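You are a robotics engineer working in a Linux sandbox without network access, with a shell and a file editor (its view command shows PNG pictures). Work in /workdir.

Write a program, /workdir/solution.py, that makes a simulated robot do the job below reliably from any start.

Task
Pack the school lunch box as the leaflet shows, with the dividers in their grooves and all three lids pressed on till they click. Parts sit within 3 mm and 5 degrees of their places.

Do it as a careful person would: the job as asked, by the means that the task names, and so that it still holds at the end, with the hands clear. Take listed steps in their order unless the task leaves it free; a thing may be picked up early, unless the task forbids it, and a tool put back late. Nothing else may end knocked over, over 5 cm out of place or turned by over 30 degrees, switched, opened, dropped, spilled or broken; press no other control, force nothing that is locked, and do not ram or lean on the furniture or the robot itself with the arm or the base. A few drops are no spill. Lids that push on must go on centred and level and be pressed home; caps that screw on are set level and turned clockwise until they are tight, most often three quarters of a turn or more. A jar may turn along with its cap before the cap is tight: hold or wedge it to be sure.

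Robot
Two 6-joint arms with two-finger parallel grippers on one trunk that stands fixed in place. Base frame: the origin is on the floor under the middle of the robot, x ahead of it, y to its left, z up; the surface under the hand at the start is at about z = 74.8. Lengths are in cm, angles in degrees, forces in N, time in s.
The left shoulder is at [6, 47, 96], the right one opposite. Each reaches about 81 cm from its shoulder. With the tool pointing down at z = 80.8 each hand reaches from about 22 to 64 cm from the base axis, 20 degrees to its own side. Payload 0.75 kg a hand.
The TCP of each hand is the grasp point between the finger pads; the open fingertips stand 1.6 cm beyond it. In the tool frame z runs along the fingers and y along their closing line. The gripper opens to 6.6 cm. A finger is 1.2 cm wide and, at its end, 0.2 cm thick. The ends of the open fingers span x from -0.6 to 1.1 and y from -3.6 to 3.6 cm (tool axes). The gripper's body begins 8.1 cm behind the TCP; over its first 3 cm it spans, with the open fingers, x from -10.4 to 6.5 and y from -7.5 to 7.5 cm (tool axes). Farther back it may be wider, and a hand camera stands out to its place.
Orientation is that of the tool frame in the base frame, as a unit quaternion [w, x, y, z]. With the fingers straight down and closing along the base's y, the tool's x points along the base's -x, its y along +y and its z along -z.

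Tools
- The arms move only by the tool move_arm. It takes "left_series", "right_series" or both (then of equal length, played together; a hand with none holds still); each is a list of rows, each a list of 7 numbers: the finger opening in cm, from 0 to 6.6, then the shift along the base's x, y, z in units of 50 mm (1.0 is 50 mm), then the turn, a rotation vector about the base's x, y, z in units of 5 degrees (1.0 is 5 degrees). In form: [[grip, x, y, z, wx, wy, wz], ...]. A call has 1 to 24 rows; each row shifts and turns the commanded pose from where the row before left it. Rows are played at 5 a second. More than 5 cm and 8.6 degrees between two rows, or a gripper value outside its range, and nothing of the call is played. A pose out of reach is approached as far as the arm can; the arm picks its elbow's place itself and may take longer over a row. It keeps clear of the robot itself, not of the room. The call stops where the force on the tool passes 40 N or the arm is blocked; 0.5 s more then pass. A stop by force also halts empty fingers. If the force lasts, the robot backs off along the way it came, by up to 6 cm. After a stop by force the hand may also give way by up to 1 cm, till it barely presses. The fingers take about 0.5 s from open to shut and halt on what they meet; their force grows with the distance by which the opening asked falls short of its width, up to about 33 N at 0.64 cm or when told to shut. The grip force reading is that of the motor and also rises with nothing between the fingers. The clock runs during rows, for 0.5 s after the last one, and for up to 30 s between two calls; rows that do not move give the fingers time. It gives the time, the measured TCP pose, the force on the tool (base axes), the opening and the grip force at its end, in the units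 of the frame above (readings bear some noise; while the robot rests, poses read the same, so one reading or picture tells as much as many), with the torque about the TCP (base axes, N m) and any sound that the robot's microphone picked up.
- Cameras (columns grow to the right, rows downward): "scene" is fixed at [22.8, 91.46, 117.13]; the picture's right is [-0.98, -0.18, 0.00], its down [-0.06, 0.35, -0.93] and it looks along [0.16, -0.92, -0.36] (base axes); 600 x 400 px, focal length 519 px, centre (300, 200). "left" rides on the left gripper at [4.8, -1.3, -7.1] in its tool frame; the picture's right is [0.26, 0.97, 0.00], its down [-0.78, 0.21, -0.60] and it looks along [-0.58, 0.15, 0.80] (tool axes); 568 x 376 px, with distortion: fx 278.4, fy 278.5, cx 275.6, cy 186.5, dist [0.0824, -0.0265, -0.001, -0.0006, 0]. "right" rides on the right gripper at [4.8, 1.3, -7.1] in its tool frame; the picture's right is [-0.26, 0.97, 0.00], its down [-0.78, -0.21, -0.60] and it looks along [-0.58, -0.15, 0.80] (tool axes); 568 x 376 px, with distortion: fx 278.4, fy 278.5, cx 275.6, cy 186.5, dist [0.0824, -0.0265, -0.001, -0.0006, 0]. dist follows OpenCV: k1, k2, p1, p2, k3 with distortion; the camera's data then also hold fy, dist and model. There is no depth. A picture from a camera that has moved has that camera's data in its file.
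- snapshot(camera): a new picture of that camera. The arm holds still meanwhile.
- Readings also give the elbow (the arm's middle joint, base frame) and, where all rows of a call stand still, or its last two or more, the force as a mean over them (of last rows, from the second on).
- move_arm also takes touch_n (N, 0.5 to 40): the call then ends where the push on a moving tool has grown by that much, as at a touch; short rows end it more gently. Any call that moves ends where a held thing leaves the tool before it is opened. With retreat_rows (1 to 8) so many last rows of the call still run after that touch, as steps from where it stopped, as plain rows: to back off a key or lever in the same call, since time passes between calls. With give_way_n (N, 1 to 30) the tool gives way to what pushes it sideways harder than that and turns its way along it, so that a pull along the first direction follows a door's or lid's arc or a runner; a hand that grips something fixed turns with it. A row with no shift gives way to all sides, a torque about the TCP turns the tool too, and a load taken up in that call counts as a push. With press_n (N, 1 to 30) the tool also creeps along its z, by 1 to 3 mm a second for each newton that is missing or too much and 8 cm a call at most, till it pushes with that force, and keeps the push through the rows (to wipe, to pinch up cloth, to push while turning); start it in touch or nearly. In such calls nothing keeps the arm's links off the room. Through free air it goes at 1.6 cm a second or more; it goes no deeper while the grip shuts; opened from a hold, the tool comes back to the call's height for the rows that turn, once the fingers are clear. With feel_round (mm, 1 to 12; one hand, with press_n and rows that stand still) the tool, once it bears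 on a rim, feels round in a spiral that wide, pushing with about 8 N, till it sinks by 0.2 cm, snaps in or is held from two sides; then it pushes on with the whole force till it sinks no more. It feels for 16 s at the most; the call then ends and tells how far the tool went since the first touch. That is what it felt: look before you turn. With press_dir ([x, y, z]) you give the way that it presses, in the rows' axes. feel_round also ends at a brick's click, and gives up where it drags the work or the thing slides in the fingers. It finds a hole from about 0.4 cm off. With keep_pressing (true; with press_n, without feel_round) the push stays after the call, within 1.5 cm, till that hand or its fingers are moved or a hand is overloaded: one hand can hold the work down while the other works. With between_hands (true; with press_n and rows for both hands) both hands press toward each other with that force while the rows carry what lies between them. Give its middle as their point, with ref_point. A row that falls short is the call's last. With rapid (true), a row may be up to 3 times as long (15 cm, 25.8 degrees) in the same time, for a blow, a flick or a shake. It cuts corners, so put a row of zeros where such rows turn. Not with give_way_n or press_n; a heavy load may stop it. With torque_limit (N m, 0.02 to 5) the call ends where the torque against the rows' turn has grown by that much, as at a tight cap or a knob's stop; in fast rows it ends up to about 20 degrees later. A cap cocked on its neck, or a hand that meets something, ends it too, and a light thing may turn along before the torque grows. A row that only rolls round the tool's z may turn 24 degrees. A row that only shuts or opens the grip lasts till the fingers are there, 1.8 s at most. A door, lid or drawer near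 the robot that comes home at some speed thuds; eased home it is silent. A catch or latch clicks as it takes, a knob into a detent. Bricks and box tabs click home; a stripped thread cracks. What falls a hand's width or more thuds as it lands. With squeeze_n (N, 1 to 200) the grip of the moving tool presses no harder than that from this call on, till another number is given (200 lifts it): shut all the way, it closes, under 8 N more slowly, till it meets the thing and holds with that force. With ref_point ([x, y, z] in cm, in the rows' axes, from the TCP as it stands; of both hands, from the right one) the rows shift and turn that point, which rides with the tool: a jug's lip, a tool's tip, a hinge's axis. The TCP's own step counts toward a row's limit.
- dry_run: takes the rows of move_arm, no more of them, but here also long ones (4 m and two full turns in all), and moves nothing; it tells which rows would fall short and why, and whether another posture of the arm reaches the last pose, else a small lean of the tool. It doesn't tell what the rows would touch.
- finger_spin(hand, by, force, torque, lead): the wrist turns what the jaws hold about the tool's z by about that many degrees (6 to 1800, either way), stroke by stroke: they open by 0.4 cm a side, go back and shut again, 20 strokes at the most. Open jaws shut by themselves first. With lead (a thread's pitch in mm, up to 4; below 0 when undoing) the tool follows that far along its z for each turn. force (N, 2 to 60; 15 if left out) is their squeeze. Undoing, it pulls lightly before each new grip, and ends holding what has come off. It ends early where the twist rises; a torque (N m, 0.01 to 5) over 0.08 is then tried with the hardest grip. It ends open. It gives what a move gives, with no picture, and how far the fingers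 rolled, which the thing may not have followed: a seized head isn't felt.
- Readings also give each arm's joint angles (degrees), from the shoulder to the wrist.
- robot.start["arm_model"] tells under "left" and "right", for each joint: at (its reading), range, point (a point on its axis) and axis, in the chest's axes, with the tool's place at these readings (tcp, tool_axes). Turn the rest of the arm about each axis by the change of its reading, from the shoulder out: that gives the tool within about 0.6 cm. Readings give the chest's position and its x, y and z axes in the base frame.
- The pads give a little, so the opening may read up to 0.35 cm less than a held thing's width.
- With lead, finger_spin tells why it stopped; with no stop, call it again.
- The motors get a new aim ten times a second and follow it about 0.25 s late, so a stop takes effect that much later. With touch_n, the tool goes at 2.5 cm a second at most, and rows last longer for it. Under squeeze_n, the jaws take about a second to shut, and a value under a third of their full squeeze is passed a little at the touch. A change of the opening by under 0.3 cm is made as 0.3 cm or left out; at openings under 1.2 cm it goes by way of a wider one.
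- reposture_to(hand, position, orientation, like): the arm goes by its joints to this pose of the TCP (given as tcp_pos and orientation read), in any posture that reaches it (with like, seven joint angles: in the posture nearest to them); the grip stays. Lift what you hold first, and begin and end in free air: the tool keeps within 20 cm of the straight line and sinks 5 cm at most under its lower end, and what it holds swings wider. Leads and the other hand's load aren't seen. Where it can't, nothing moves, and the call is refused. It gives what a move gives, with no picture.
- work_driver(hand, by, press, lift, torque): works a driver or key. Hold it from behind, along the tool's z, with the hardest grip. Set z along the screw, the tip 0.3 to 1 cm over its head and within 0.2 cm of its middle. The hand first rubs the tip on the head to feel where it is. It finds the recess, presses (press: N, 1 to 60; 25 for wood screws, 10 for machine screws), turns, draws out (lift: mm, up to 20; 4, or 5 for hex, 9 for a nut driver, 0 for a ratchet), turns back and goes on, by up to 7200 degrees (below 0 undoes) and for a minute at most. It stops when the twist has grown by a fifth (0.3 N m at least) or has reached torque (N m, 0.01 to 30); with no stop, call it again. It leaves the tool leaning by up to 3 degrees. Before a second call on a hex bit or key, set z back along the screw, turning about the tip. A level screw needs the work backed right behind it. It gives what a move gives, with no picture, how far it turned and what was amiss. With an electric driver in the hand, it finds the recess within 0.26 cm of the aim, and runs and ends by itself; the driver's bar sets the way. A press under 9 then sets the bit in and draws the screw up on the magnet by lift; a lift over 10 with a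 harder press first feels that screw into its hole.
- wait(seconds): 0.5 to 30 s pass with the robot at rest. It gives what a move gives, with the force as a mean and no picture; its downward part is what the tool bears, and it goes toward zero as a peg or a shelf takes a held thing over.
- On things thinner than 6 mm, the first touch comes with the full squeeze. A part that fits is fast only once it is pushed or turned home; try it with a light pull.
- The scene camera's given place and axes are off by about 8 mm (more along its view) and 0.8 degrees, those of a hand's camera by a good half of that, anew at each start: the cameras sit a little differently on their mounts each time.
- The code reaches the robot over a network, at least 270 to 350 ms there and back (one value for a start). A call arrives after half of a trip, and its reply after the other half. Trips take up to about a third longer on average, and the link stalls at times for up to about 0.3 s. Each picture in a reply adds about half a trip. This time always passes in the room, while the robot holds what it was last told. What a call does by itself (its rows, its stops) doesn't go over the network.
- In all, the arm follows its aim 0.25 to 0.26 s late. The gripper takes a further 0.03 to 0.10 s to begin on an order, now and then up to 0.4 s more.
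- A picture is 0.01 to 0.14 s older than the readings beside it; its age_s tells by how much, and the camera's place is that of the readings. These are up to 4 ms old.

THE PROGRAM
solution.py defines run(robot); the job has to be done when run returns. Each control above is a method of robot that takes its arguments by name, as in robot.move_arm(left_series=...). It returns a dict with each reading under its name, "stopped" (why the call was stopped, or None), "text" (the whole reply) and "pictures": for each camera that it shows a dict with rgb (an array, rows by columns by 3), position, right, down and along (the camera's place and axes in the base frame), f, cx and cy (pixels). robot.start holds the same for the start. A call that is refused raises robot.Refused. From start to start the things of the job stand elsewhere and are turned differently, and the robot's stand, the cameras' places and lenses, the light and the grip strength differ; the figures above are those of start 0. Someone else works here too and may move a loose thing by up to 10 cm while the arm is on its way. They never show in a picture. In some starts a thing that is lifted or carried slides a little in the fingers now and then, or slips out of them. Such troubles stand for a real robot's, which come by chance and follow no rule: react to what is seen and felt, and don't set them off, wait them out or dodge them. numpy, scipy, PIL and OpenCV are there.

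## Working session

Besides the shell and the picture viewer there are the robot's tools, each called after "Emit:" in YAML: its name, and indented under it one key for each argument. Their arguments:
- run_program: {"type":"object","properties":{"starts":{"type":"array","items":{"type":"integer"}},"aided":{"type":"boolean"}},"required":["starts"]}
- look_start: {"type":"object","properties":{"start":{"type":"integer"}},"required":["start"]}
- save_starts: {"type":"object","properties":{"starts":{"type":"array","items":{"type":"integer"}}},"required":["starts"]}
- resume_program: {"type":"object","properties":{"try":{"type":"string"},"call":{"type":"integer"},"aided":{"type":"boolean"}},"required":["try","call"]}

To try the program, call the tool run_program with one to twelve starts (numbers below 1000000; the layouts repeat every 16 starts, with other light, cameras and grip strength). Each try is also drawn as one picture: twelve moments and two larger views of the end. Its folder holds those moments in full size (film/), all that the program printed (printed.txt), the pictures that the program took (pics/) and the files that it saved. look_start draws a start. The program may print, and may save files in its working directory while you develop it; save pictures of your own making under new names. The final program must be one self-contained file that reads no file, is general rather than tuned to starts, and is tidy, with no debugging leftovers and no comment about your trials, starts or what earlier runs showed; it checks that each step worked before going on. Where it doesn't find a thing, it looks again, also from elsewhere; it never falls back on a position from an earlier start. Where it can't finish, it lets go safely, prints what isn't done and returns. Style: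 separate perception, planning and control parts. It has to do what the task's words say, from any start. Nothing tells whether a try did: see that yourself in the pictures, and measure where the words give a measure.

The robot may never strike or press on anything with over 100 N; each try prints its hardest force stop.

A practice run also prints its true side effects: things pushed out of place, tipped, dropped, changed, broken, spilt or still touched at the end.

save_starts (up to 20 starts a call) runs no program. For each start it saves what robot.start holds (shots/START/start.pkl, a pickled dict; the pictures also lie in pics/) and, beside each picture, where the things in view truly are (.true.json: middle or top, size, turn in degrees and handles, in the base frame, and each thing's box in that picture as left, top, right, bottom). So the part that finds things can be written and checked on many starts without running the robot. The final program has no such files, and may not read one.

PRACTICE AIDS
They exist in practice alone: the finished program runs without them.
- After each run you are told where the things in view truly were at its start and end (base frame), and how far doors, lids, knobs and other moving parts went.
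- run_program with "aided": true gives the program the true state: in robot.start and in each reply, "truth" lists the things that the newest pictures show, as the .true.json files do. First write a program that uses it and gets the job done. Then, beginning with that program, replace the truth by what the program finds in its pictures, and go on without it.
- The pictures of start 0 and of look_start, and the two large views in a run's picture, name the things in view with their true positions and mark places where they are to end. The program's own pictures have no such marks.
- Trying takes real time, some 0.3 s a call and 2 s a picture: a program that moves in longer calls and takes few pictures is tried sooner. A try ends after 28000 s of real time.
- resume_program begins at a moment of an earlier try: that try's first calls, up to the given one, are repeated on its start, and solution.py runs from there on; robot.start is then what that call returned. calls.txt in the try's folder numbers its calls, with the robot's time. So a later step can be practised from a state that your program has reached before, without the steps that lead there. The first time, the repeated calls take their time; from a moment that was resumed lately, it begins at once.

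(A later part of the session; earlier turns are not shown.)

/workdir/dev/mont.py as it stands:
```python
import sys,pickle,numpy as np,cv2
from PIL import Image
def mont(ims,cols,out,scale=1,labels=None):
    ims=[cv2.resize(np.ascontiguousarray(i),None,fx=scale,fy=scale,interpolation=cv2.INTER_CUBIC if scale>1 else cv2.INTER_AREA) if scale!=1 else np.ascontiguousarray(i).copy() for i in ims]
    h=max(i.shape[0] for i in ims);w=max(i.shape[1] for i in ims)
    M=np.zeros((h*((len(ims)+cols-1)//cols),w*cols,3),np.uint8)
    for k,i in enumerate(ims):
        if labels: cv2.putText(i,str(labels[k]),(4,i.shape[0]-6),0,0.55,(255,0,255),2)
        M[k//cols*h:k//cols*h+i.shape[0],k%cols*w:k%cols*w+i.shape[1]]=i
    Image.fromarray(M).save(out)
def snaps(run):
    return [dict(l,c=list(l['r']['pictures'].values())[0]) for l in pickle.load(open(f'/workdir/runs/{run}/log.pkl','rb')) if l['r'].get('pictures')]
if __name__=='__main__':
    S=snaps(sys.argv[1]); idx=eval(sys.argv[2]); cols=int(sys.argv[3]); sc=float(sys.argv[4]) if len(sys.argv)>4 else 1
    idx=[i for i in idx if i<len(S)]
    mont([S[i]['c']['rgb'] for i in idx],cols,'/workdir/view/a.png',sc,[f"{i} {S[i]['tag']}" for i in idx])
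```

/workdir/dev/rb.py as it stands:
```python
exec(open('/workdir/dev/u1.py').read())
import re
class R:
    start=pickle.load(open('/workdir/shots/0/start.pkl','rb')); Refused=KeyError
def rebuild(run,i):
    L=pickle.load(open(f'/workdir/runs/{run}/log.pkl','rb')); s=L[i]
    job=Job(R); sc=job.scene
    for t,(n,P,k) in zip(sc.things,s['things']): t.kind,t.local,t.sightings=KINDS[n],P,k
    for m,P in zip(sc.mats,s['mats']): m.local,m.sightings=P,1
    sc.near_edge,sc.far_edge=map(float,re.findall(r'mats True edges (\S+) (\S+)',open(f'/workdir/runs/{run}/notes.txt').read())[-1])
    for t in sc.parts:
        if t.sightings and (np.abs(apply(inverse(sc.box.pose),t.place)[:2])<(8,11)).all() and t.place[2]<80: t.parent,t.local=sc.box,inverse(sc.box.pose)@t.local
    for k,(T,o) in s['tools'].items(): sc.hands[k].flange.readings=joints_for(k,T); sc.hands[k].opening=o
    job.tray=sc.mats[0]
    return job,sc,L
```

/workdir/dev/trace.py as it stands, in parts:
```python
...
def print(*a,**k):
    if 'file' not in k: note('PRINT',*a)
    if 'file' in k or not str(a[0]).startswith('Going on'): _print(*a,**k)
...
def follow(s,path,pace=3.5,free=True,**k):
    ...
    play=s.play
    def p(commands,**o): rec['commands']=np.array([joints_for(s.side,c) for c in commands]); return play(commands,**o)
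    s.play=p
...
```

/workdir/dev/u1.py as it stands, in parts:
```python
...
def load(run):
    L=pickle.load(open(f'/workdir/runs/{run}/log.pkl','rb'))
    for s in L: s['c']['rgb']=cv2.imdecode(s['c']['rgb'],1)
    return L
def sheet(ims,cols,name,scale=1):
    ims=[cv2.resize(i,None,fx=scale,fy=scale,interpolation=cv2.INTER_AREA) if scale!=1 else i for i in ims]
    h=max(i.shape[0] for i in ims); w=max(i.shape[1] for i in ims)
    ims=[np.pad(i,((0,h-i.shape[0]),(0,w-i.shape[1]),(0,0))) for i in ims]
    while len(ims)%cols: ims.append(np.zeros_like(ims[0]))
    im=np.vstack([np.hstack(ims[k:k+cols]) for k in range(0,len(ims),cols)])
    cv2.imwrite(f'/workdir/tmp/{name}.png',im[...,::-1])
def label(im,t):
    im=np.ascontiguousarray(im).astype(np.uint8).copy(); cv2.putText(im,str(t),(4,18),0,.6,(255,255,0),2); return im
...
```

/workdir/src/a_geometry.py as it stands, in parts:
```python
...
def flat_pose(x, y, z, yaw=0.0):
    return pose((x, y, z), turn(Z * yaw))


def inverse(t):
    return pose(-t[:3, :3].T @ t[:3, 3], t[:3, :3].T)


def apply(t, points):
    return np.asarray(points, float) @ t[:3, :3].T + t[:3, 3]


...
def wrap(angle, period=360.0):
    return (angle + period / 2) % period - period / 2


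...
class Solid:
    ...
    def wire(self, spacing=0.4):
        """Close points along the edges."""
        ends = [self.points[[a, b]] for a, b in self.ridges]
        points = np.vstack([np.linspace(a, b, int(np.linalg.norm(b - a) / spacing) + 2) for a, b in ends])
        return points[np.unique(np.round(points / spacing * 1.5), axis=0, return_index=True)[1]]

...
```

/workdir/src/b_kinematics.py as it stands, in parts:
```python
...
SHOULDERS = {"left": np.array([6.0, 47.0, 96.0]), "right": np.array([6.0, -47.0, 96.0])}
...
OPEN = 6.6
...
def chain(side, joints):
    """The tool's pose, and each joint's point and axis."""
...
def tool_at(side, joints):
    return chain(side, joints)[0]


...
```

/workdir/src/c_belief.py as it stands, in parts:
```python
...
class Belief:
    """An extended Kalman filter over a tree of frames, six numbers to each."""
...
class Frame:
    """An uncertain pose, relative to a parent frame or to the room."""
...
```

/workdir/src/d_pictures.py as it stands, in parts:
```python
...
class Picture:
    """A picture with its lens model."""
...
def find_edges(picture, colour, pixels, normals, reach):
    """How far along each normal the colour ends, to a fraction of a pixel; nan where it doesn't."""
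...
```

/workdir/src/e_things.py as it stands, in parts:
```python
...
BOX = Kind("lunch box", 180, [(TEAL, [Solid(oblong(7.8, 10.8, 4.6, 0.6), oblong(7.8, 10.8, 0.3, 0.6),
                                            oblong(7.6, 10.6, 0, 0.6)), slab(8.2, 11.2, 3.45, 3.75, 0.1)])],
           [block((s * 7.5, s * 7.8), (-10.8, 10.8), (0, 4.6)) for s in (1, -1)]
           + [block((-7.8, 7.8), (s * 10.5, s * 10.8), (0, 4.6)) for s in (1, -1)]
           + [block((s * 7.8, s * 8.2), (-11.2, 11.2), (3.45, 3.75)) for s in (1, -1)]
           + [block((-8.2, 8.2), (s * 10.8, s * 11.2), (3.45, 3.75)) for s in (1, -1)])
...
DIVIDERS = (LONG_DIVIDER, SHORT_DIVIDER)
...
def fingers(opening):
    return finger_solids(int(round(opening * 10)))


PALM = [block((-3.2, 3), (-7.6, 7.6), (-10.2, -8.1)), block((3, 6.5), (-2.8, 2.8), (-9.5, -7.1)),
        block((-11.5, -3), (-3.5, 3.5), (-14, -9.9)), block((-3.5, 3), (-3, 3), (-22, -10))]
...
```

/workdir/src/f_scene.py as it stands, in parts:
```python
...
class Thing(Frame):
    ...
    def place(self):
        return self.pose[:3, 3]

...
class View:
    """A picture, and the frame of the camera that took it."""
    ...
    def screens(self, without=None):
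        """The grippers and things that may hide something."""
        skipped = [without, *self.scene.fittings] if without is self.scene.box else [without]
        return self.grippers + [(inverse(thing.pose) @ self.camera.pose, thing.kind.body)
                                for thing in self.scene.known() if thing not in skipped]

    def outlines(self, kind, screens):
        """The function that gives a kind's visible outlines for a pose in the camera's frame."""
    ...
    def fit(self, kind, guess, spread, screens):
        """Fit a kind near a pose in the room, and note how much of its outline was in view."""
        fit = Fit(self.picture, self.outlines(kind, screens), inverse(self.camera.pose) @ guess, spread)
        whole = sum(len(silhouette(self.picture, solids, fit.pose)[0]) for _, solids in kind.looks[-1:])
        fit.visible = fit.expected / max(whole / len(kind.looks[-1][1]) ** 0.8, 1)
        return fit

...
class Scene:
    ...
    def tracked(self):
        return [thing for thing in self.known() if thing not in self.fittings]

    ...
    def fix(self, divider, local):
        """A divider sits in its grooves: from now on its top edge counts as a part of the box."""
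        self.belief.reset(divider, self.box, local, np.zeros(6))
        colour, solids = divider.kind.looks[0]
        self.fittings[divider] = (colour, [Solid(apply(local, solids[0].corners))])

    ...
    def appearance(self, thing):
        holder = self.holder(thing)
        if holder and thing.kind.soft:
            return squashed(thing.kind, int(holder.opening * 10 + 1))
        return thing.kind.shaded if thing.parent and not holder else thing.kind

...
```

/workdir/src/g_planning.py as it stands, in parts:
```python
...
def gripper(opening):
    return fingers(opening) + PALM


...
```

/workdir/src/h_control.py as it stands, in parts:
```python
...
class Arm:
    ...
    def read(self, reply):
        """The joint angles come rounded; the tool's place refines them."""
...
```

```bash
cd /workdir; grep -l "meet the robot" runs/*/notes.txt; sed -n 1,125p src/e_things.py | grep -n "PALM" -A8 | head -40; python - <<'E'
exec(open('/workdir/dev/u1.py').read())
import glob
np.set_printoptions(precision=1,suppress=True,linewidth=200)
M=pickle.load(open('/workdir/runs/017_start47/moves.pkl','rb'))
for m in M:
    if 242<=m['call']<=276 and m['side']=='right':
        E=tool_at(m['side'],m['end']); print(m['call'],m['start'],'->',m['end'],'tgt',m['target'],E[:3,3],m['stopped'] or '')
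E
```

```text
runs/016_start33/notes.txt
runs/016_start35/notes.txt
runs/016_start41/notes.txt
runs/017_start47/notes.txt
111:PALM = [block((-3.2, 3), (-7.6, 7.6), (-10.2, -8.1)), block((3, 6.5), (-2.8, 2.8), (-9.5, -7.1)),
112-        block((-11.5, -3), (-3.5, 3.5), (-14, -9.9)), block((-3.5, 3), (-3, 3), (-22, -10))]
113-
114-
115-def finger_edges(opening):
116-    """Points on those edges of the fingers that the hand's own camera sees sharply, and their directions."""
117-    corners = np.array([(0.96, 0, 1.6), (-0.07, 0, 1.6), (-1.57, 0.38, -3), (0.96, 0.07, 1.6), (1.91, 1.96, -3)])
118-    points, tangents = [], []
119-    for sign in (1, -1):
242 [-36.6  10.4 145.   55.2  41.9  57.2] -> [-36.5  -2.5 143.3  44.7  51.8  72.4] tgt [-36.6  -2.4 142.9  44.8  52.1  72.3] [ 30.9 -51.7  86.3] 
243 [-36.5  -2.5 143.3  44.7  51.8  72.4] -> [ -1.9 -10.3 151.   25.7  62.3  47.4] tgt [  64.7   33.2   82.4  -19.8   58.  -103.5] [ 19.3 -39.7  86.1] out of reach
245 [ -2.1 -10.4 151.   25.3  62.4  47.4] -> [ -0.4 -10.7 151.   24.1  62.8  46.4] tgt [  64.7   33.4   82.5  -19.9   57.8 -103.4] [ 18.9 -39.8  86.1] out of reach
247 [ -0.6 -10.7 150.9  24.2  62.7  46.6] -> [  2.1 -10.9 150.6  22.8  62.8  44.7] tgt [  64.7   33.4   82.5  -19.9   57.8 -103.4] [ 18.8 -39.7  86.1] out of reach
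249 [  1.9 -10.9 150.5  22.8  62.8  45.2] -> [-39.5  -1.3 142.   44.   54.   70.9] tgt [-39.   -1.2 141.8  44.3  54.3  71. ] [ 30.7 -52.8  86.5] 
250 [-39.8  -1.3 142.2  44.1  53.9  70.5] -> [-39.   11.3 143.6  53.2  44.   57. ] tgt [-38.8  11.6 143.7  53.5  43.9  57. ] [ 30.9 -52.9  80.5] 
251 [-39.   11.3 143.6  53.2  44.   57. ] -> [-37.8  15.6 144.3  58.2  40.9  51.9] tgt [-37.9  15.7 144.3  58.3  40.7  51.7] [ 30.9 -52.3  78.5] 
253 [-37.9  15.6 144.3  58.1  40.9  51.8] -> [-37.9   8.5 143.9  51.7  45.5  60.3] tgt [-37.9   8.6 144.1  52.   45.2  60.1] [ 31.  -52.3  81.7] 
254 [-37.9   8.5 143.9  51.7  45.5  60.3] -> [-38.    1.  143.   46.2  51.2  68.1] tgt [-37.9   1.2 142.8  46.2  51.3  68.4] [ 30.8 -52.1  85.1] 
256 [-38.    1.1 143.1  46.4  51.2  68.1] -> [-36.5  -0.4 143.   44.7  51.1  72.1] tgt [-36.6  -0.1 142.7  44.8  51.2  71.7] [ 30.9 -51.8  85.5] 
257 [-36.9  -0.4 143.2  44.7  51.   71.7] -> [-37.9   9.3 144.8  52.3  43.6  59.6] tgt [-37.6   9.  144.9  52.4  43.6  59.6] [ 30.6 -52.3  81. ] 
258 [-37.9   9.3 144.8  52.3  43.6  59.6] -> [-37.5   8.9 144.8  52.5  43.5  60. ] tgt [-37.6   9.1 144.9  52.4  43.6  59.6] [ 30.7 -52.2  81.1] 
259 [-37.5   8.9 144.8  52.5  43.5  60. ] -> [-37.6   8.9 144.9  52.3  43.7  60. ] tgt [-37.6   9.1 144.9  52.4  43.6  59.6] [ 30.6 -52.1  81.1] 
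260 [-38.    8.9 145.   52.3  43.7  59.6] -> [-38.2  15.2 145.2  58.2  39.9  51.3] tgt [-38.   15.2 145.2  58.3  39.9  51.4] [ 30.4 -52.3  78.4] 
262 [-38.1  15.2 145.2  58.2  39.9  51.3] -> [-38.2  10.5 145.2  53.5  42.7  57.6] tgt [-38.1  10.5 145.1  53.8  42.8  57.1] [ 30.4 -52.3  80.4] 
263 [-38.4  10.5 145.3  53.6  42.6  57.2] -> [-38.3  -4.4 142.9  42.3  54.9  73.7] tgt [-38.4  -4.1 142.7  42.6  54.8  73.5] [ 30.2 -52.1  87.3] 
264 [-38.3  -4.4 142.9  42.3  54.9  73.7] -> [  3.6 -12.6 149.   20.7  66.   45.4] tgt [  62.1   33.7   78.4  -10.8   62.7 -109.6] [ 18.8 -39.7  87.2] out of reach
266 [  3.7 -12.5 149.   20.8  66.   45.4] -> [ 10.4 -11.6 147.6  17.9  66.4  40.8] tgt [  62.1   33.8   78.5  -10.9   62.4 -109.6] [ 18.4 -39.   87.2] out of reach
268 [ 10.4 -11.6 147.6  17.9  66.4  40.8] -> [  62.    34.1   78.1  -10.6   62.8 -109.9] tgt [  62.1   33.9   78.5  -10.9   62.3 -109.6] [33.  -3.1 86.5] 
270 [  62.    34.1   78.1  -10.6   62.8 -109.9] -> [  62.    34.3   78.8  -11.1   61.5 -109. ] tgt [  62.1   34.3   78.8  -11.    61.6 -109.4] [33.1 -3.2 86. ] 
272 [  62.2   34.2   79.2  -11.2   61.3 -108.8] -> [  61.9   36.5   80.4  -11.1   58.3 -108.6] tgt [  61.9   36.6   80.2  -11.1   57.9 -108.7] [33.  -3.3 83.4] 
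273 [  62.    36.4   80.7  -11.3   57.9 -108.5] -> [  59.5   38.9   75.8   -4.8   62.2 -114.8] tgt [  59.6   38.7   75.9   -4.7   62.2 -115. ] [33.6 -3.  83.2] 
274 [  59.6   38.8   76.    -5.    62.1 -114.6] -> [  62.8   35.1   84.3  -15.1   52.6 -110.9] tgt [  62.9   35.1   84.1  -15.2   52.9 -111.1] [33.1 -3.2 83. ] 
275 [  62.9   35.    84.6  -15.3   52.4 -110.7] -> [  62.4   36.9   86.9  -15.9   47.2 -112.1] tgt [  62.6   37.    86.6  -16.    47.3 -111.8] [33.2 -3.5 80.4] 
276 [  62.6   36.9   87.2  -16.1   46.8 -111.7] -> [  62.4   37.8   86.3  -15.9   46.9 -111.6] tgt [  62.5   37.6   86.6  -15.9   46.9 -111.9] [33.3 -3.3 79.9] 
```

```bash
cd /workdir; python - <<'E'
exec(open('/workdir/dev/u1.py').read())
import glob
np.set_printoptions(precision=1,suppress=True,linewidth=200)
W=np.vstack([s.wire(1.5) for s in gripper(OPEN)])
def dist(side,q):
    T,pts,_=chain(side,q); P=apply(T,W)
    d=np.linalg.norm(P[:,:2]-SHOULDERS[side][:2],axis=1); k=d.argmin()
    a,b=pts[1],pts[2]; t=np.clip((P-a)@(b-a)/((b-a)@(b-a)),0,1); u=np.linalg.norm(P-a-t[:,None]*(b-a),axis=1).min()
    return round(d[k],1),round(P[k,2],1),round(u,1)
ok=[]
for f in sorted(glob.glob('/workdir/runs/01[67]*/moves.pkl')):
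    M=pickle.load(open(f,'rb')); notes=open(f.replace('moves.pkl','notes.txt')).read().split('\n')
    bad={int(l.split()[0]) for l in notes if 'meet the robot' in l}
    n=0
    for m,nx in zip(M,M[1:]):
        if any(m['call']<c<=nx['call'] for c in bad):
            n+=1
            if n<4: print(f[14:26],m['call'],m['side'],m['end'],dist(m['side'],m['end']))
        elif 'commands' in m and not m['stopped']:
            c=m['commands']; c=c[c[:,2]>135]
            if len(c): ok.append((min(dist(m['side'],q) for q in c[::2]),f[14:26],m['call']))
ok.sort(); print(ok[:25])
E
```

```text
016_start33/ 232 left [-72.   30.8  86.6   0.3  63.2  16.4] (np.float64(40.0), np.float64(92.1), np.float64(25.8))
016_start35/ 214 right [  2.6 -10.1 158.   58.5  13.  142.9] (np.float64(8.4), np.float64(90.9), np.float64(9.9))
016_start35/ 229 right [ 76.  -57.1 154.6 -22.9  82.1  82.9] (np.float64(2.3), np.float64(103.6), np.float64(5.0))
016_start41/ 272 right [-15.1   1.8 162.4  86.9  44.6  22.9] (np.float64(10.8), np.float64(87.9), np.float64(11.0))
016_start41/ 282 right [-16.    4.1 162.6  88.   45.2  -0. ] (np.float64(10.6), np.float64(85.6), np.float64(10.1))
016_start41/ 291 right [-17.4   3.7 162.9  85.6  45.3 -31.5] (np.float64(10.0), np.float64(86.7), np.float64(9.8))
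017_start47/ 243 right [ -1.9 -10.3 151.   25.7  62.3  47.4] (np.float64(8.7), np.float64(95.5), np.float64(8.7))
017_start47/ 245 right [ -0.4 -10.7 151.   24.1  62.8  46.4] (np.float64(8.4), np.float64(95.5), np.float64(8.4))
017_start47/ 247 right [  2.1 -10.9 150.6  22.8  62.8  44.7] (np.float64(8.4), np.float64(95.5), np.float64(8.4))
[((np.float64(0.3), np.float64(95.8), np.float64(0.4)), '016_start35/', 228), ((np.float64(1.1), np.float64(102.2), np.float64(3.3)), '016_start35/', 224), ((np.float64(2.9), np.float64(103.2), np.float64(5.1)), '016_start35/', 232), ((np.float64(3.5), np.float64(110.8), np.float64(9.7)), '016_start35/', 226), ((np.float64(5.0), np.float64(104.4), np.float64(8.0)), '016_start41/', 219), ((np.float64(5.1), np.float64(104.9), np.float64(8.4)), '016_start41/', 217), ((np.float64(5.2), np.float64(105.2), np.float64(8.6)), '016_start37/', 392), ((np.float64(5.3), np.float64(104.5), np.float64(8.1)), '016_start37/', 394), ((np.float64(5.4), np.float64(88.0), np.float64(8.7)), '016_start41/', 278), ((np.float64(6.3), np.float64(107.2), np.float64(10.4)), '017_start56/', 34), ((np.float64(7.6), np.float64(90.8), np.float64(9.2)), '016_start35/', 220), ((np.float64(7.8), np.float64(90.9), np.float64(9.3)), '016_start35/', 218), ((np.float64(8.1), np.float64(89.9), np.float64(10.2)), '016_start35/', 216), ((np.float64(8.6), np.float64(91.4), np.float64(9.8)), '016_start35/', 210), ((np.float64(8.6), np.float64(92.9), np.float64(9.2)), '016_start35/', 207), ((np.float64(8.6), np.float64(95.7), np.float64(8.6)), '017_start47/', 249), ((np.float64(8.6), np.float64(107.2), np.float64(11.9)), '017_start56/', 35), ((np.float64(8.8), np.float64(88.6), np.float64(11.5)), '016_start35/', 213), ((np.float64(8.8), np.float64(92.9), np.float64(9.3)), '016_start35/',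 209), ((np.float64(8.9), np.float64(89.7), np.float64(10.9)), '016_start35/', 212), ((np.float64(8.9), np.float64(90.2), np.float64(10.6)), '016_start35/', 211), ((np.float64(8.9), np.float64(104.5), np.float64(10.9)), '016_start35/', 227), ((np.float64(9.1), np.float64(106.2), np.float64(12.0)), '017_start56/', 39), ((np.float64(9.6), np.float64(96.6), np.float64(9.6)), '017_start47/', 268), ((np.float64(9.7), np.float64(100.1), np.float64(10.2)), '016_start41/', 220)]
```

```bash
cd /workdir; cat > dev/fin.py <<'E'
exec(open('/workdir/dev/an.py').read())
import glob
G={'freezer block':[(0,0)],'sandwich quarter':[(3.5,0),(-3.5,0)],'purple snack pot':[(3.83,7.13)],'yellow snack pot':[(-3.83,7.13)],'chocolate muffin':[(3.83,-7.13)],'satsuma':[(-3.83,-7.13)],'lunch box lid':[(0,0)]}
for f in sorted(glob.glob(f'/workdir/runs/{sys.argv[1]}*/log.pkl')):
    L=pickle.load(open(f,'rb')); T=L[-1]['truth']
    if not T: continue
    out=[]
    for n,gs in G.items():
        last=next((s for s in L[::-1] if n in s['truth']),None)
        # box truth at the time when this thing's truth last changed
        k=len(L)-1
        while k and L[k-1]['truth'].get(n) is not None and L[k-1]['truth'][n]==L[k]['truth'][n]: k-=1
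        b=L[k]['truth']['teal lunch box'][0]; B=flat_pose(*b['centre'][:2],74.8,b['yaw']+90)
        for t in T.get(n,[]):
            p=apply(inverse(B),t['centre']); e=min((p[:2]-g for g in gs),key=np.linalg.norm)
            out.append(f"{n.split()[0][:4]} {np.linalg.norm(e):.2f}"+(f"/{wrap(t['yaw']-b['yaw'],90):.0f}" if n[:4] in('free','sand') else '')+(f"t{t['tilt']}" if t['tilt']>2 else ''))
    print(f[14:25],' '.join(out))
E
python dev/fin.py 017; awk '$1>=486 && $1<=512' runs/017_start45/notes.txt | cut -c1-170; grep "INSPECT satsuma" runs/017_start45/notes.txt
```

```text
017_start44 free 26.71/0 sand 9.95/-20 sand 45.99/-29t14 purp 27.35 yell 37.72 choc 28.65 sats 18.59 lunc 30.45
017_start45 free 0.20/0 sand 0.11/0 sand 0.11/0 purp 0.17 yell 0.10 choc 0.14 sats 0.28 lunc 0.00
017_start46 free 0.14/0 sand 0.04/0 sand 0.11/0 purp 0.01 yell 0.15 choc 0.07 sats 0.13 lunc 0.00
017_start47 free 0.14/0 sand 0.06/1 sand 0.04/1 purp 0.06 yell 0.13 choc 0.10 sats 0.26 lunc 0.00
017_start48 free 0.10/0 sand 0.10/0 sand 0.10/0 purp 0.13 yell 0.18 choc 0.17 sats 0.08 lunc 0.00
017_start49 free 0.00/0 sand 0.14/0 sand 0.20/0 purp 0.08 yell 0.13 choc 0.04 sats 0.15 lunc 0.00
017_start51 free 0.00/-2 sand 0.12/-1 sand 41.41/-11t17 purp 27.77 yell 37.72 choc 26.16 sats 18.59 lunc 36.30
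017_start54 free 0.00/0 sand 0.10/0 sand 0.08/-1 purp 0.05 yell 0.18 choc 0.20 sats 0.10 lunc 0.00
017_start56 free 26.71/0 sand 20.89/0 sand 45.74/4t19 purp 27.78 yell 37.72 choc 28.45 sats 18.59 lunc 30.45
017_start57 free 0.10/0 sand 0.17/0 sand 0.04/1 purp 0.08 yell 0.04 choc 0.10 sats 0.16 lunc 0.00
017_start58 free 0.14/0 sand 0.04/0 sand 49.67/-1t19 purp 31.02 yell 37.72 choc 28.45 sats 18.59 lunc 30.45
017_start59 free 0.10/0 sand 0.22/0 sand 0.36/0 purp 0.49 yell 0.24 choc 0.08 sats 0.13 lunc 0.00
 486  1659    #265 r satsuma True 121/130 v0.96 true [-3.7 -7.   7.1] foot 5.0 y150 t1 est [-3.78 -7.09  7.23] y45.3 t0.2
 486  1659    #266 l satsuma True 23/27 v0.68 true [-3.7 -7.   7.1] foot 5.0 y150 t1 est [-3.77 -7.1   7.25] y45.3 t0.3
 486  1659    servo [ 0.07 -0.03 -0.03 -0.12 -0.22  0.28]
 487  1663    #267 r satsuma True 94/128 v0.94 true [-3.8 -7.1  3.5] foot 1.4 y149 t1 est [-3.84 -7.14  3.66] y45.3 t0.2
 487  1663    servo [-0.02 -0.02 -0.05 -0.04  0.17  0.24]
 488  1667  LETGO satsuma fall 0.80 true [-3.7 -6.9  3.4] foot 1.2 y149 t1 est [-3.69 -7.02  3.51] y45.0 t0.3
 496  1694 INSPECT satsuma true [-3.7 -7.   2.4] foot 0.4 y149 t0 est [-3.63 -7.05  2.56] y45.0 t0.0
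 496  1694 shift satsuma <right c0.2 at[0.35 0.  ] y0 l5 t0,0> goal[-3.83 -7.13  0.33]
 496  1694  take satsuma <right c0.2 at[0.35 0.  ] y0 l5 t0,0> 0.15
 502  1723     grip right 0 -> 4.92 4.6
 503  1725     #274 r satsuma None 65/111 v1.00 
 504  1730    #275 r satsuma True 73/111 v1.01 true [-3.8 -7.1  2.5] foot 0.4 y149 t0 est [-3.21 -6.83  2.08] y45.4 t6.5
 505  1735    #277 r satsuma None 55/101 v1.00 
 506  1738    #279 r satsuma True 60/103 v1.00 true [-4.5 -7.4  2.8] foot 0.4 y149 t6 est [-3.46 -6.92  2.18] y45.1 t7.2
 507  1743    #281 r satsuma True 55/90 v0.91 true [-4.57 -7.68  3.  ] foot 0.2 y148 t14 est [-3.42 -6.88  2.45] y44.9 t7.0
 508  1749    go right err [0.18 0.17 0.31] [3.4, 7.9, 0.4]
 508  1749    #283 r satsuma True 55/85 v0.87 true [-4.47 -7.48  3.2 ] foot 0.1 y147 t21 est [-3.21 -6.66  2.82] y45.5 t0.5
 509  1753    go right err [0.24 0.19 0.34] [2.8, 0.3, -0.9]
 509  1753    #285 r satsuma None 54/95 v1.00 
 510  1757    #287 r satsuma True 56/94 v1.00 true [-4.44 -7.56  3.2 ] foot 0.1 y146 t22 est [-3.   -6.63  2.82] y45.7 t0.4
 511  1761 !! shift Trouble("the satsuma can't be lined up with its place")
 511  1761 PRINT Going on after a mishap: the satsuma can't be lined up with its place.
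 511  1761 put_back right
 511  1761  set_down right goal[-3.83 -7.13  0.33] 2.0
 512  1764     go right err [-0.23 -0.39 -0.66] [0.9, 2.7, -2.4]
 496  1694 INSPECT satsuma true [-3.7 -7.   2.4] foot 0.4 y149 t0 est [-3.63 -7.05  2.56] y45.0 t0.0
 547  1908 INSPECT satsuma true [-4.15 -7.15  2.4 ] foot 0.4 y147 t0 est [-4.14 -7.21  2.62] y44.9 t0.1
 565  1984  INSPECT satsuma true [-4.28 -7.18  2.4 ] foot 0.4 y146 t0 est [-4.07 -7.26  2.52] y44.8 t0.2
 583  2064  INSPECT satsuma true [-4.07 -7.27  2.4 ] foot 0.4 y146 t0 est [-3.84 -7.22  2.45] y44.6 t0.1
```

```bash
cd /workdir; awk '$1>=545 && $1<=620' runs/017_start59/notes.txt | grep -v "servo\|  go " | cut -c1-170; grep "DONE" runs/017_start59/notes.txt | cut -c1-150 | tail -12; cat src/e_things.py | sed -n 30,110p
```

```text
 547  1889    #288 l box lid True 95/111 v0.07 true [-10.5  -0.8  12.6] foot 5.9 y-8 t23 est [-10.41  -0.79  12.28] y-8.5 t22.5
 550  1902  INSPECT lunch box true [42.1, -1.7] 0 est [42.47 -1.38] 1.0
 554  1920    #290 l box lid True 79/111 v0.07 true [ 0.4  0.2 10.8] foot 8.0 y-90 t2 est [ 0.21  0.07 10.67] y-90.1 t1.0
 554  1920    #291 r box lid True 149/171 v0.70 true [ 0.4  0.2 10.8] foot 8.0 y-90 t2 est [ 0.23  0.06 10.69] y-90.0 t1.1
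 555  1924    #292 l box lid True 77/110 v0.07 true [0.3 0.3 7.6] foot 4.9 y-90 t1 est [0.18 0.16 7.47] y-89.8 t0.2
 555  1924    #293 r box lid True 139/151 v0.61 true [0.3 0.4 7.6] foot 4.9 y-90 t1 est [0.17 0.15 7.44] y-89.9 t0.3
 556  1927    #294 l box lid True 79/112 v0.07 true [0.1 0.3 7.6] foot 4.9 y-90 t1 est [0.02 0.16 7.46] y-90.0 t0.3
 556  1927    #295 r box lid True 137/150 v0.60 true [0.1 0.4 7.6] foot 4.9 y-90 t1 est [0.01 0.16 7.45] y-90.0 t0.3
 557  1930    #296 l box lid True 79/112 v0.07 true [0.1 0.4 7.6] foot 5.0 y-89 t1 est [0.01 0.18 7.46] y-89.6 t0.2
 557  1930    #297 r box lid True 136/149 v0.60 true [0.1 0.4 7.6] foot 5.0 y-89 t1 est [0.   0.18 7.46] y-89.7 t0.1
 558  1933    #298 l box lid True 78/109 v0.07 true [0.1 0.2 7.9] foot 5.2 y-90 t1 est [0.04 0.05 7.75] y-90.1 t0.2
 558  1933    #299 r box lid True 137/151 v0.60 true [0.2 0.2 7.9] foot 5.2 y-90 t1 est [0.04 0.05 7.75] y-90.1 t0.2
 562  1944  seat left goal[0.  0.  3.9] right
 562  1944     #300 l box lid True 80/112 v0.08 true [0.3 0.1 7.1] foot 4.6 y-89 t0 est [ 0.21 -0.11  6.87] y-89.3 t0.7
 562  1944     #301 r box lid True 127/146 v0.59 true [0.3 0.1 7.1] foot 4.6 y-89 t0 est [ 0.17 -0.05  6.91] y-89.8 t1.0
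 564  1954     #302 l box lid True 80/109 v0.06 true [0.4 0.2 7.1] foot 4.6 y-89 t0 est [0.3  0.01 6.88] y-89.5 t0.1
 564  1954     #303 r box lid True 123/147 v0.59 true [0.4 0.2 7.1] foot 4.6 y-89 t0 est [0.26 0.03 6.9 ] y-89.7 t0.4
 566  1963  !! seat Trouble('the box lid rides on the rim')
 566  1963 !! set_down Trouble('the box lid rides on the rim')
 566  1963 PRINT Going on after a mishap: the box lid rides on the rim.
 566  1963 set_down left goal[0.  0.  3.9] 1.3
 569  1970    #304 l box lid True 90/109 v0.06 true [ 0.4  0.1 10.9] foot 8.2 y-90 t1 est [ 0.23 -0.08 10.69] y-90.0 t0.5
 569  1970    #305 r box lid True 140/164 v0.66 true [ 0.4  0.1 10.9] foot 8.2 y-90 t1 est [ 0.24 -0.07 10.71] y-89.9 t0.5
 573  1984    #306 l box lid True 97/110 v0.06 true [-5.7  4.6 12.9] foot 4.6 y-54 t34 est [-5.77  4.44 12.8 ] y-54.9 t33.6
 576  1996    #307 r sandwich False 40/58 v0.74 
 579  2009    #308 l box lid True 102/113 v0.06 true [-10.6  -0.4  12.1] foot 5.4 y-8 t23 est [-10.45  -0.46  11.91] y-9.7 t22.1
 582  2022  INSPECT lunch box true [42.1, -1.7] 0 est [42.44 -1.36] 0.9
 586  2039    #310 l box lid True 90/113 v0.07 true [ 0.3  0.2 10.3] foot 7.4 y-89 t2 est [ 0.15  0.05 10.24] y-89.7 t0.5
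 586  2039    #311 r box lid True 152/163 v0.65 true [ 0.3  0.2 10.3] foot 7.4 y-89 t2 est [ 0.22  0.04 10.22] y-89.3 t0.8
 587  2043    #312 l box lid True 83/112 v0.07 true [0.4 0.3 7.6] foot 4.8 y-89 t1 est [0.41 0.13 7.51] y-89.4 t0.4
 587  2043    #313 r box lid True 143/155 v0.62 true [0.4 0.3 7.6] foot 4.8 y-89 t1 est [0.38 0.12 7.48] y-89.5 t0.4
 588  2047    #314 l box lid True 85/112 v0.07 true [0.  0.4 7.4] foot 4.6 y-89 t1 est [-0.06  0.17  7.28] y-89.9 t0.3
 588  2047    #315 r box lid True 122/147 v0.59 true [0.  0.4 7.4] foot 4.6 y-89 t1 est [-0.04  0.19  7.27] y-89.9 t0.2
 589  2050    #316 l box lid True 83/110 v0.07 true [0.1 0.4 7.6] foot 4.8 y-89 t1 est [-0.01  0.2   7.46] y-89.7 t0.3
 589  2050    #317 r box lid True 137/149 v0.59 true [0.1 0.4 7.6] foot 4.8 y-89 t1 est [-0.01  0.19  7.44] y-89.8 t0.3
 590  2053    #318 l box lid True 82/107 v0.08 true [0.1 0.4 7.8] foot 5.0 y-89 t1 est [0.02 0.15 7.66] y-90.0 t0.2
 590  2053    #319 r box lid True 136/150 v0.60 true [0.1 0.4 7.8] foot 5.1 y-89 t1 est [0.02 0.16 7.65] y-90.1 t0.2
 591  2057    #320 l box lid True 81/109 v0.08 true [0.  0.3 7.8] foot 5.0 y-90 t1 est [-0.06  0.03  7.65] y-90.3 t0.3
 591  2057    #321 r box lid True 139/151 v0.59 true [0.  0.3 7.8] foot 5.0 y-90 t1 est [-0.06  0.05  7.64] y-90.3 t0.3
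 592  2061  seat left goal[0.  0.  3.9] right
 592  2061     #322 l box lid True 81/110 v0.08 true [0.1 0.2 7. ] foot 4.3 y-89 t1 est [0.12 0.07 6.75] y-89.5 t0.1
 592  2061     #323 r box lid True 122/146 v0.58 true [0.1 0.2 7. ] foot 4.3 y-89 t1 est [0.1  0.06 6.76] y-89.5 t0.5
 592  2061  LETGO box lid fall 0.00 true [0.1 0.2 7. ] foot 4.4 y-89 t1 est [0.1  0.06 6.77] y-89.6 t0.5
 599  2085 INSPECT box lid true [0.  0.  6.4] foot 3.9 y-90 t0 est [ 0.02 -0.01  6.43] y-90.1 t0.3
 599  2085 press box lid [10,15,20,26]
 600  2088    grip right 0 -> 0.0 24.5
 609  2108    push 10 [42.65 -1.1  85.8 ]
 611  2112    push 15 [42.57 -1.23 85.8 ]
 612  2114  REPLY heard: snap
 613  2116    push 20 [42.4  -1.39 85.66]
 619  2138 INSPECT box lid true [0.  0.  6.3] foot 3.8 y-90 t0 est [-0.06 -0.09  6.41] y-90.1 t0.2
 619  2138 DONE box lid true [0.  0.  6.3] foot 3.8 y-90 t0 est [-0.06 -0.09  6.41] y-90.1 t0.2
 620  2142 PRINT The lunch box is packed and closed.
 620  2142 END real 2108 cpu 128 pictures 330
 362  1256 DONE purple pot lid true [3.92 7.03 5.5 ] foot 4.9 y-92 t0 est [3.85 7.11 5.56] y-60.1 t0.4
 447  1521 DONE closed yellow pot true [-3.68  7.17  2.9 ] foot 0.4 y-81 t0 est [-3.83  7.2   3.19] y-60.0 t0.2
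 447  1521 DONE yellow pot lid true [-3.68  7.17  5.4 ] foot 4.8 y-2 t0 est [-3.74  7.1   5.33] y-59.8 t0.3
 472  1603 DONE muffin true [ 4.  -7.1  2.7] foot 0.4 y-84 t0 est [ 4.   -7.16  2.75] y45.2 t0.1
 496  1683 DONE satsuma true [-3.7 -7.1  2.4] foot 0.4 y-63 t0 est [-3.66 -7.08  2.55] y44.9 t0.0
 500  1700 DONE sandwich true [3.4 0.1 3.4] foot 2.0 y-90 t0 est [3.4  0.05 3.39] y-0.5 t0.5
 508  1737 DONE sandwich true [-3.4  0.1  3.4] foot 2.0 y-90 t0 est [-3.41  0.05  3.33] y179.9 t0.5
 512  1755 DONE closed purple pot true [3.8 7.1 2.9] foot 0.4 y-31 t0 est [3.84 7.09 3.31] y-44.9 t0.6
 516  1772 DONE closed yellow pot true [-3.8  7.2  2.9] foot 0.4 y-82 t0 est [-3.84  7.18  3.2 ] y-60.0 t0.7
 520  1791 DONE muffin true [ 4.  -7.1  2.7] foot 0.4 y-84 t0 est [ 3.95 -7.14  2.79] y45.1 t0.4
 524  1809 DONE satsuma true [-3.7 -7.1  2.4] foot 0.4 y-63 t0 est [-3.7  -7.06  2.65] y44.9 t0.1
 619  2138 DONE box lid true [0.  0.  6.3] foot 3.8 y-90 t0 est [-0.06 -0.09  6.41] y-90.1 t0.2
    return np.interp((white - ground) / (ground + 10), [0.1, 0.3], [0, 1]) * BLUE(hsv)


class Kind:
    """A kind of thing. Its frame stands on the middle of its foot; fingers close along its y.

    It looks the same after a turn by its period, and a round thing has the period 0.
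    In the shade of the box other parts of it may be better to go by."""

    def __init__(self, name, period, looks, body=None, in_shade=None, soft=False):
        self.name, self.period, self.looks, self.soft = name, period, looks, soft
        self.body = body or [solid for _, solids in looks for solid in solids]
        self.shaded = Kind(name, period, in_shade, self.body) if in_shade else self
        self.wire = np.vstack([solid.wire() for solid in self.body])
        self.height = self.wire[:, 2].max()
        self.radius = np.linalg.norm(self.wire[:, :2], axis=1).max()
        self.foot = self.wire[self.wire[:, 2] < 0.3]


@functools.lru_cache(maxsize=None)
def squashed(kind, millimetres):
    """A soft kind as it looks between the fingers."""
    scale = np.array([1, min(millimetres / 20 / kind.wire[:, 1].max(), 1), 1])
    return Kind(kind.name, kind.period, [(colour, [Solid(solid.corners * scale) for solid in solids])
                                         for colour, solids in kind.looks])


def oval(radius, half_height, centre, lowest):
    """The profile of an ellipsoid, from a latitude up."""
    angles = np.linspace(lowest, 88, int((90 - lowest) / 12) + 2) * DEG
    return list(zip(radius * np.cos(angles), centre + half_height * np.sin(angles)))


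def pot_kinds(name, colour):
    """A snack pot, its lid, and the two as one."""
    cup = lathe((2.15, 0), (2.3, 0.15), (2.53, 4.0))
    collar = lathe((2.67, 3.95), (2.77, 4.1), (2.56, 4.9), (2.46, 5.0))
    lid, lid_on = [lathe((2.83, z), (2.85, z + 1.09), (2.74, z + 1.2)) for z in (0, POT_LID_SEAT)]
    return (Kind(f"{name} pot", 0, [(colour, [cup, collar])]), Kind(f"{name} pot lid", 0, [(colour, [lid])]),
            Kind(f"closed {name} pot", 0, [(colour, [cup, collar, lid_on])]))


BOX = Kind("lunch box", 180, [(TEAL, [Solid(oblong(7.8, 10.8, 4.6, 0.6), oblong(7.8, 10.8, 0.3, 0.6),
                                            oblong(7.6, 10.6, 0, 0.6)), slab(8.2, 11.2, 3.45, 3.75, 0.1)])],
           [block((s * 7.5, s * 7.8), (-10.8, 10.8), (0, 4.6)) for s in (1, -1)]
           + [block((-7.8, 7.8), (s * 10.5, s * 10.8), (0, 4.6)) for s in (1, -1)]
           + [block((s * 7.8, s * 8.2), (-11.2, 11.2), (3.45, 3.75)) for s in (1, -1)]
           + [block((-8.2, 8.2), (s * 10.8, s * 11.2), (3.45, 3.75)) for s in (1, -1)])
MAT = Kind("mat", 180, [(GREY, [slab(*MAT_HALF, 0, MAT_HEIGHT, 1.0, 0.1)])])
LONG_DIVIDER = Kind("long divider", 360, [(GREEN, [slab(7.45, 0.15, 0, 4.1), block((-0.5, 0.5), (0, 0.65), (0, 3.9))])])
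SHORT_DIVIDER = Kind("short divider", 180, [(ORANGE, [slab(3.3, 0.15, 0, 4.1)])])
FREEZER_BLOCK = Kind("freezer block", 180, [(BLUE, [slab(6.8, 2.7, 0, 1.55, 0.5, 0.25)])], in_shade=[
    (pale_on_blue, [block((x - 0.18, x + 0.18), (-2, 2), (1.55, 1.6)) for x in 1.3 * np.arange(-4, 5)]),
    (BLUE, [slab(6.8, 2.7, 1.05, 1.55, 0.5, 0.24)])])
SANDWICH = Kind("sandwich", 180, [(CREAM, [slab(3.1, 2.6, 0, 2.7, 0.3, 0.1)])], soft=True)
PURPLE_POT, PURPLE_LID, CLOSED_PURPLE_POT = pot_kinds("purple", PURPLE)
YELLOW_POT, YELLOW_LID, CLOSED_YELLOW_POT = pot_kinds("yellow", YELLOW)
MUFFIN = Kind("muffin", 0, [(BROWN, [lathe((1.85, 0), (2.55, 2.8)), lathe((2.4, 2.55), *oval(2.7, 1.7, 2.95, 0))])],
              soft=True)
SATSUMA = Kind("satsuma", 0, [(ORANGE, [lathe(*oval(2.7, 2.25, 1.9, -57.5))])], soft=True)
BOX_LID = Kind("box lid", 180, [(GREEN, [slab(4.0, 0.75, 3.0, 5.0, 0.3, 0.15)]),
                                (PALE_TEAL, [slab(11.15, 8.15, 0, 3.0, 0.15)])])

DIVIDERS = (LONG_DIVIDER, SHORT_DIVIDER)
LIDS = (PURPLE_LID, YELLOW_LID, BOX_LID)

FINGERTIP = np.array([0.45, 0.0, 1.6])


@functools.lru_cache(maxsize=None)
def finger_solids(millimetres):
    blade = [(0.96, 0, 1.6), (-0.07, 0, 1.6), (0.96, 0.07, 1.6), (-0.07, 0.07, 1.6),
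             (-2.39, 0.59, -5.5), (2.45, 0.5, -5.5), (2.1, 2.35, -3.9), (-1.9, 2.35, -3.9)]
    root = list(itertools.product((-2, 3.05), (0.1, 2.9), (-5.15, -7.5))) + [(2.1, 2.9, -4.3), (2.1, 0.1, -4.3)]
    return [Solid((np.array(part) + Y * millimetres / 20) * [1, sign, 1]) for part in (blade, root) for sign in (1, -1)]


def fingers(opening):
    return finger_solids(int(round(opening * 10)))
```

```bash
cd /workdir; cat > dev/b6.py <<'E'
exec(open('/workdir/dev/rb.py').read())
ims=[]
for i in map(int,sys.argv[2:]):
    job,sc,L=rebuild(sys.argv[1],i); s=L[i]; s['c']['rgb']=cv2.imdecode(s['c']['rgb'],1); p=Picture(s['c']); k=1.3
    for t in sc.parts:
        if t.kind in DIVIDERS and t.parent and t.local[2,3]<.6: sc.fix(t,t.local)
    cam=Frame(Belief(),None,s['cam'],np.zeros(6)); v=View(sc,p,cam)
    v.grippers=[(inverse(T)@s['cam'],fingers(o)+PALM*(h!=s['side'])) for h,(T,o) in s['tools'].items()]
    im=cv2.resize(gam(p.rgb,.75),None,fx=k,fy=k,interpolation=cv2.INTER_CUBIC)
    for t in sc.tracked():
        if np.linalg.norm(t.place[:2]-sc.box.place[:2])>12: continue
        for c,Q,x,nn in v.outlines(sc.appearance(t),v.screens(t))(inverse(s['cam'])@t.pose):
            e=find_edges(p,c,x,nn,3)
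            for a,b in zip(x,e):
                cv2.circle(im,tuple(np.round(((a+.5)*k-.5)*8).astype(int).tolist()),12,((0,255,0) if t is not sc.box else (255,255,255)) if abs(b)<1 else (255,255,0) if abs(b)<2 else (255,0,0),-1,cv2.LINE_AA,3)
        if t is sc.box:
            f=v.fit(BOX,t.pose,np.diag([.15,.15,.1,.3,.3,.5])**2,v.screens(t)); print(i,f.matched,f.expected,round(f.visible,2))
    ims.append(label(im,i))
sheet(ims,2,'a')
E
python dev/b6.py 017_start59 290 291 299 301 && echo ok; grep -c "box lid.*\|INSPECT lunch box" /dev/null; for d in runs/017_*; do echo $d $(awk '/take box lid/{f=1} f&&/INSPECT lunch box/{n++} f&&/ seat left| seat right/{m++} END{print n+0,m+0}' $d/notes.txt); done
```

```text
290 0 0 0.0
291 24 24 0.09
299 11 11 0.04
301 0 0 0.0
ok
0
runs/017_start44 0 0
runs/017_start45 0 1
runs/017_start46 0 1
runs/017_start47 1 1
runs/017_start48 0 1
runs/017_start49 1 2
runs/017_start51 0 0
runs/017_start54 0 2
runs/017_start56 0 0
runs/017_start57 0 1
runs/017_start58 0 0
runs/017_start59 2 2
```

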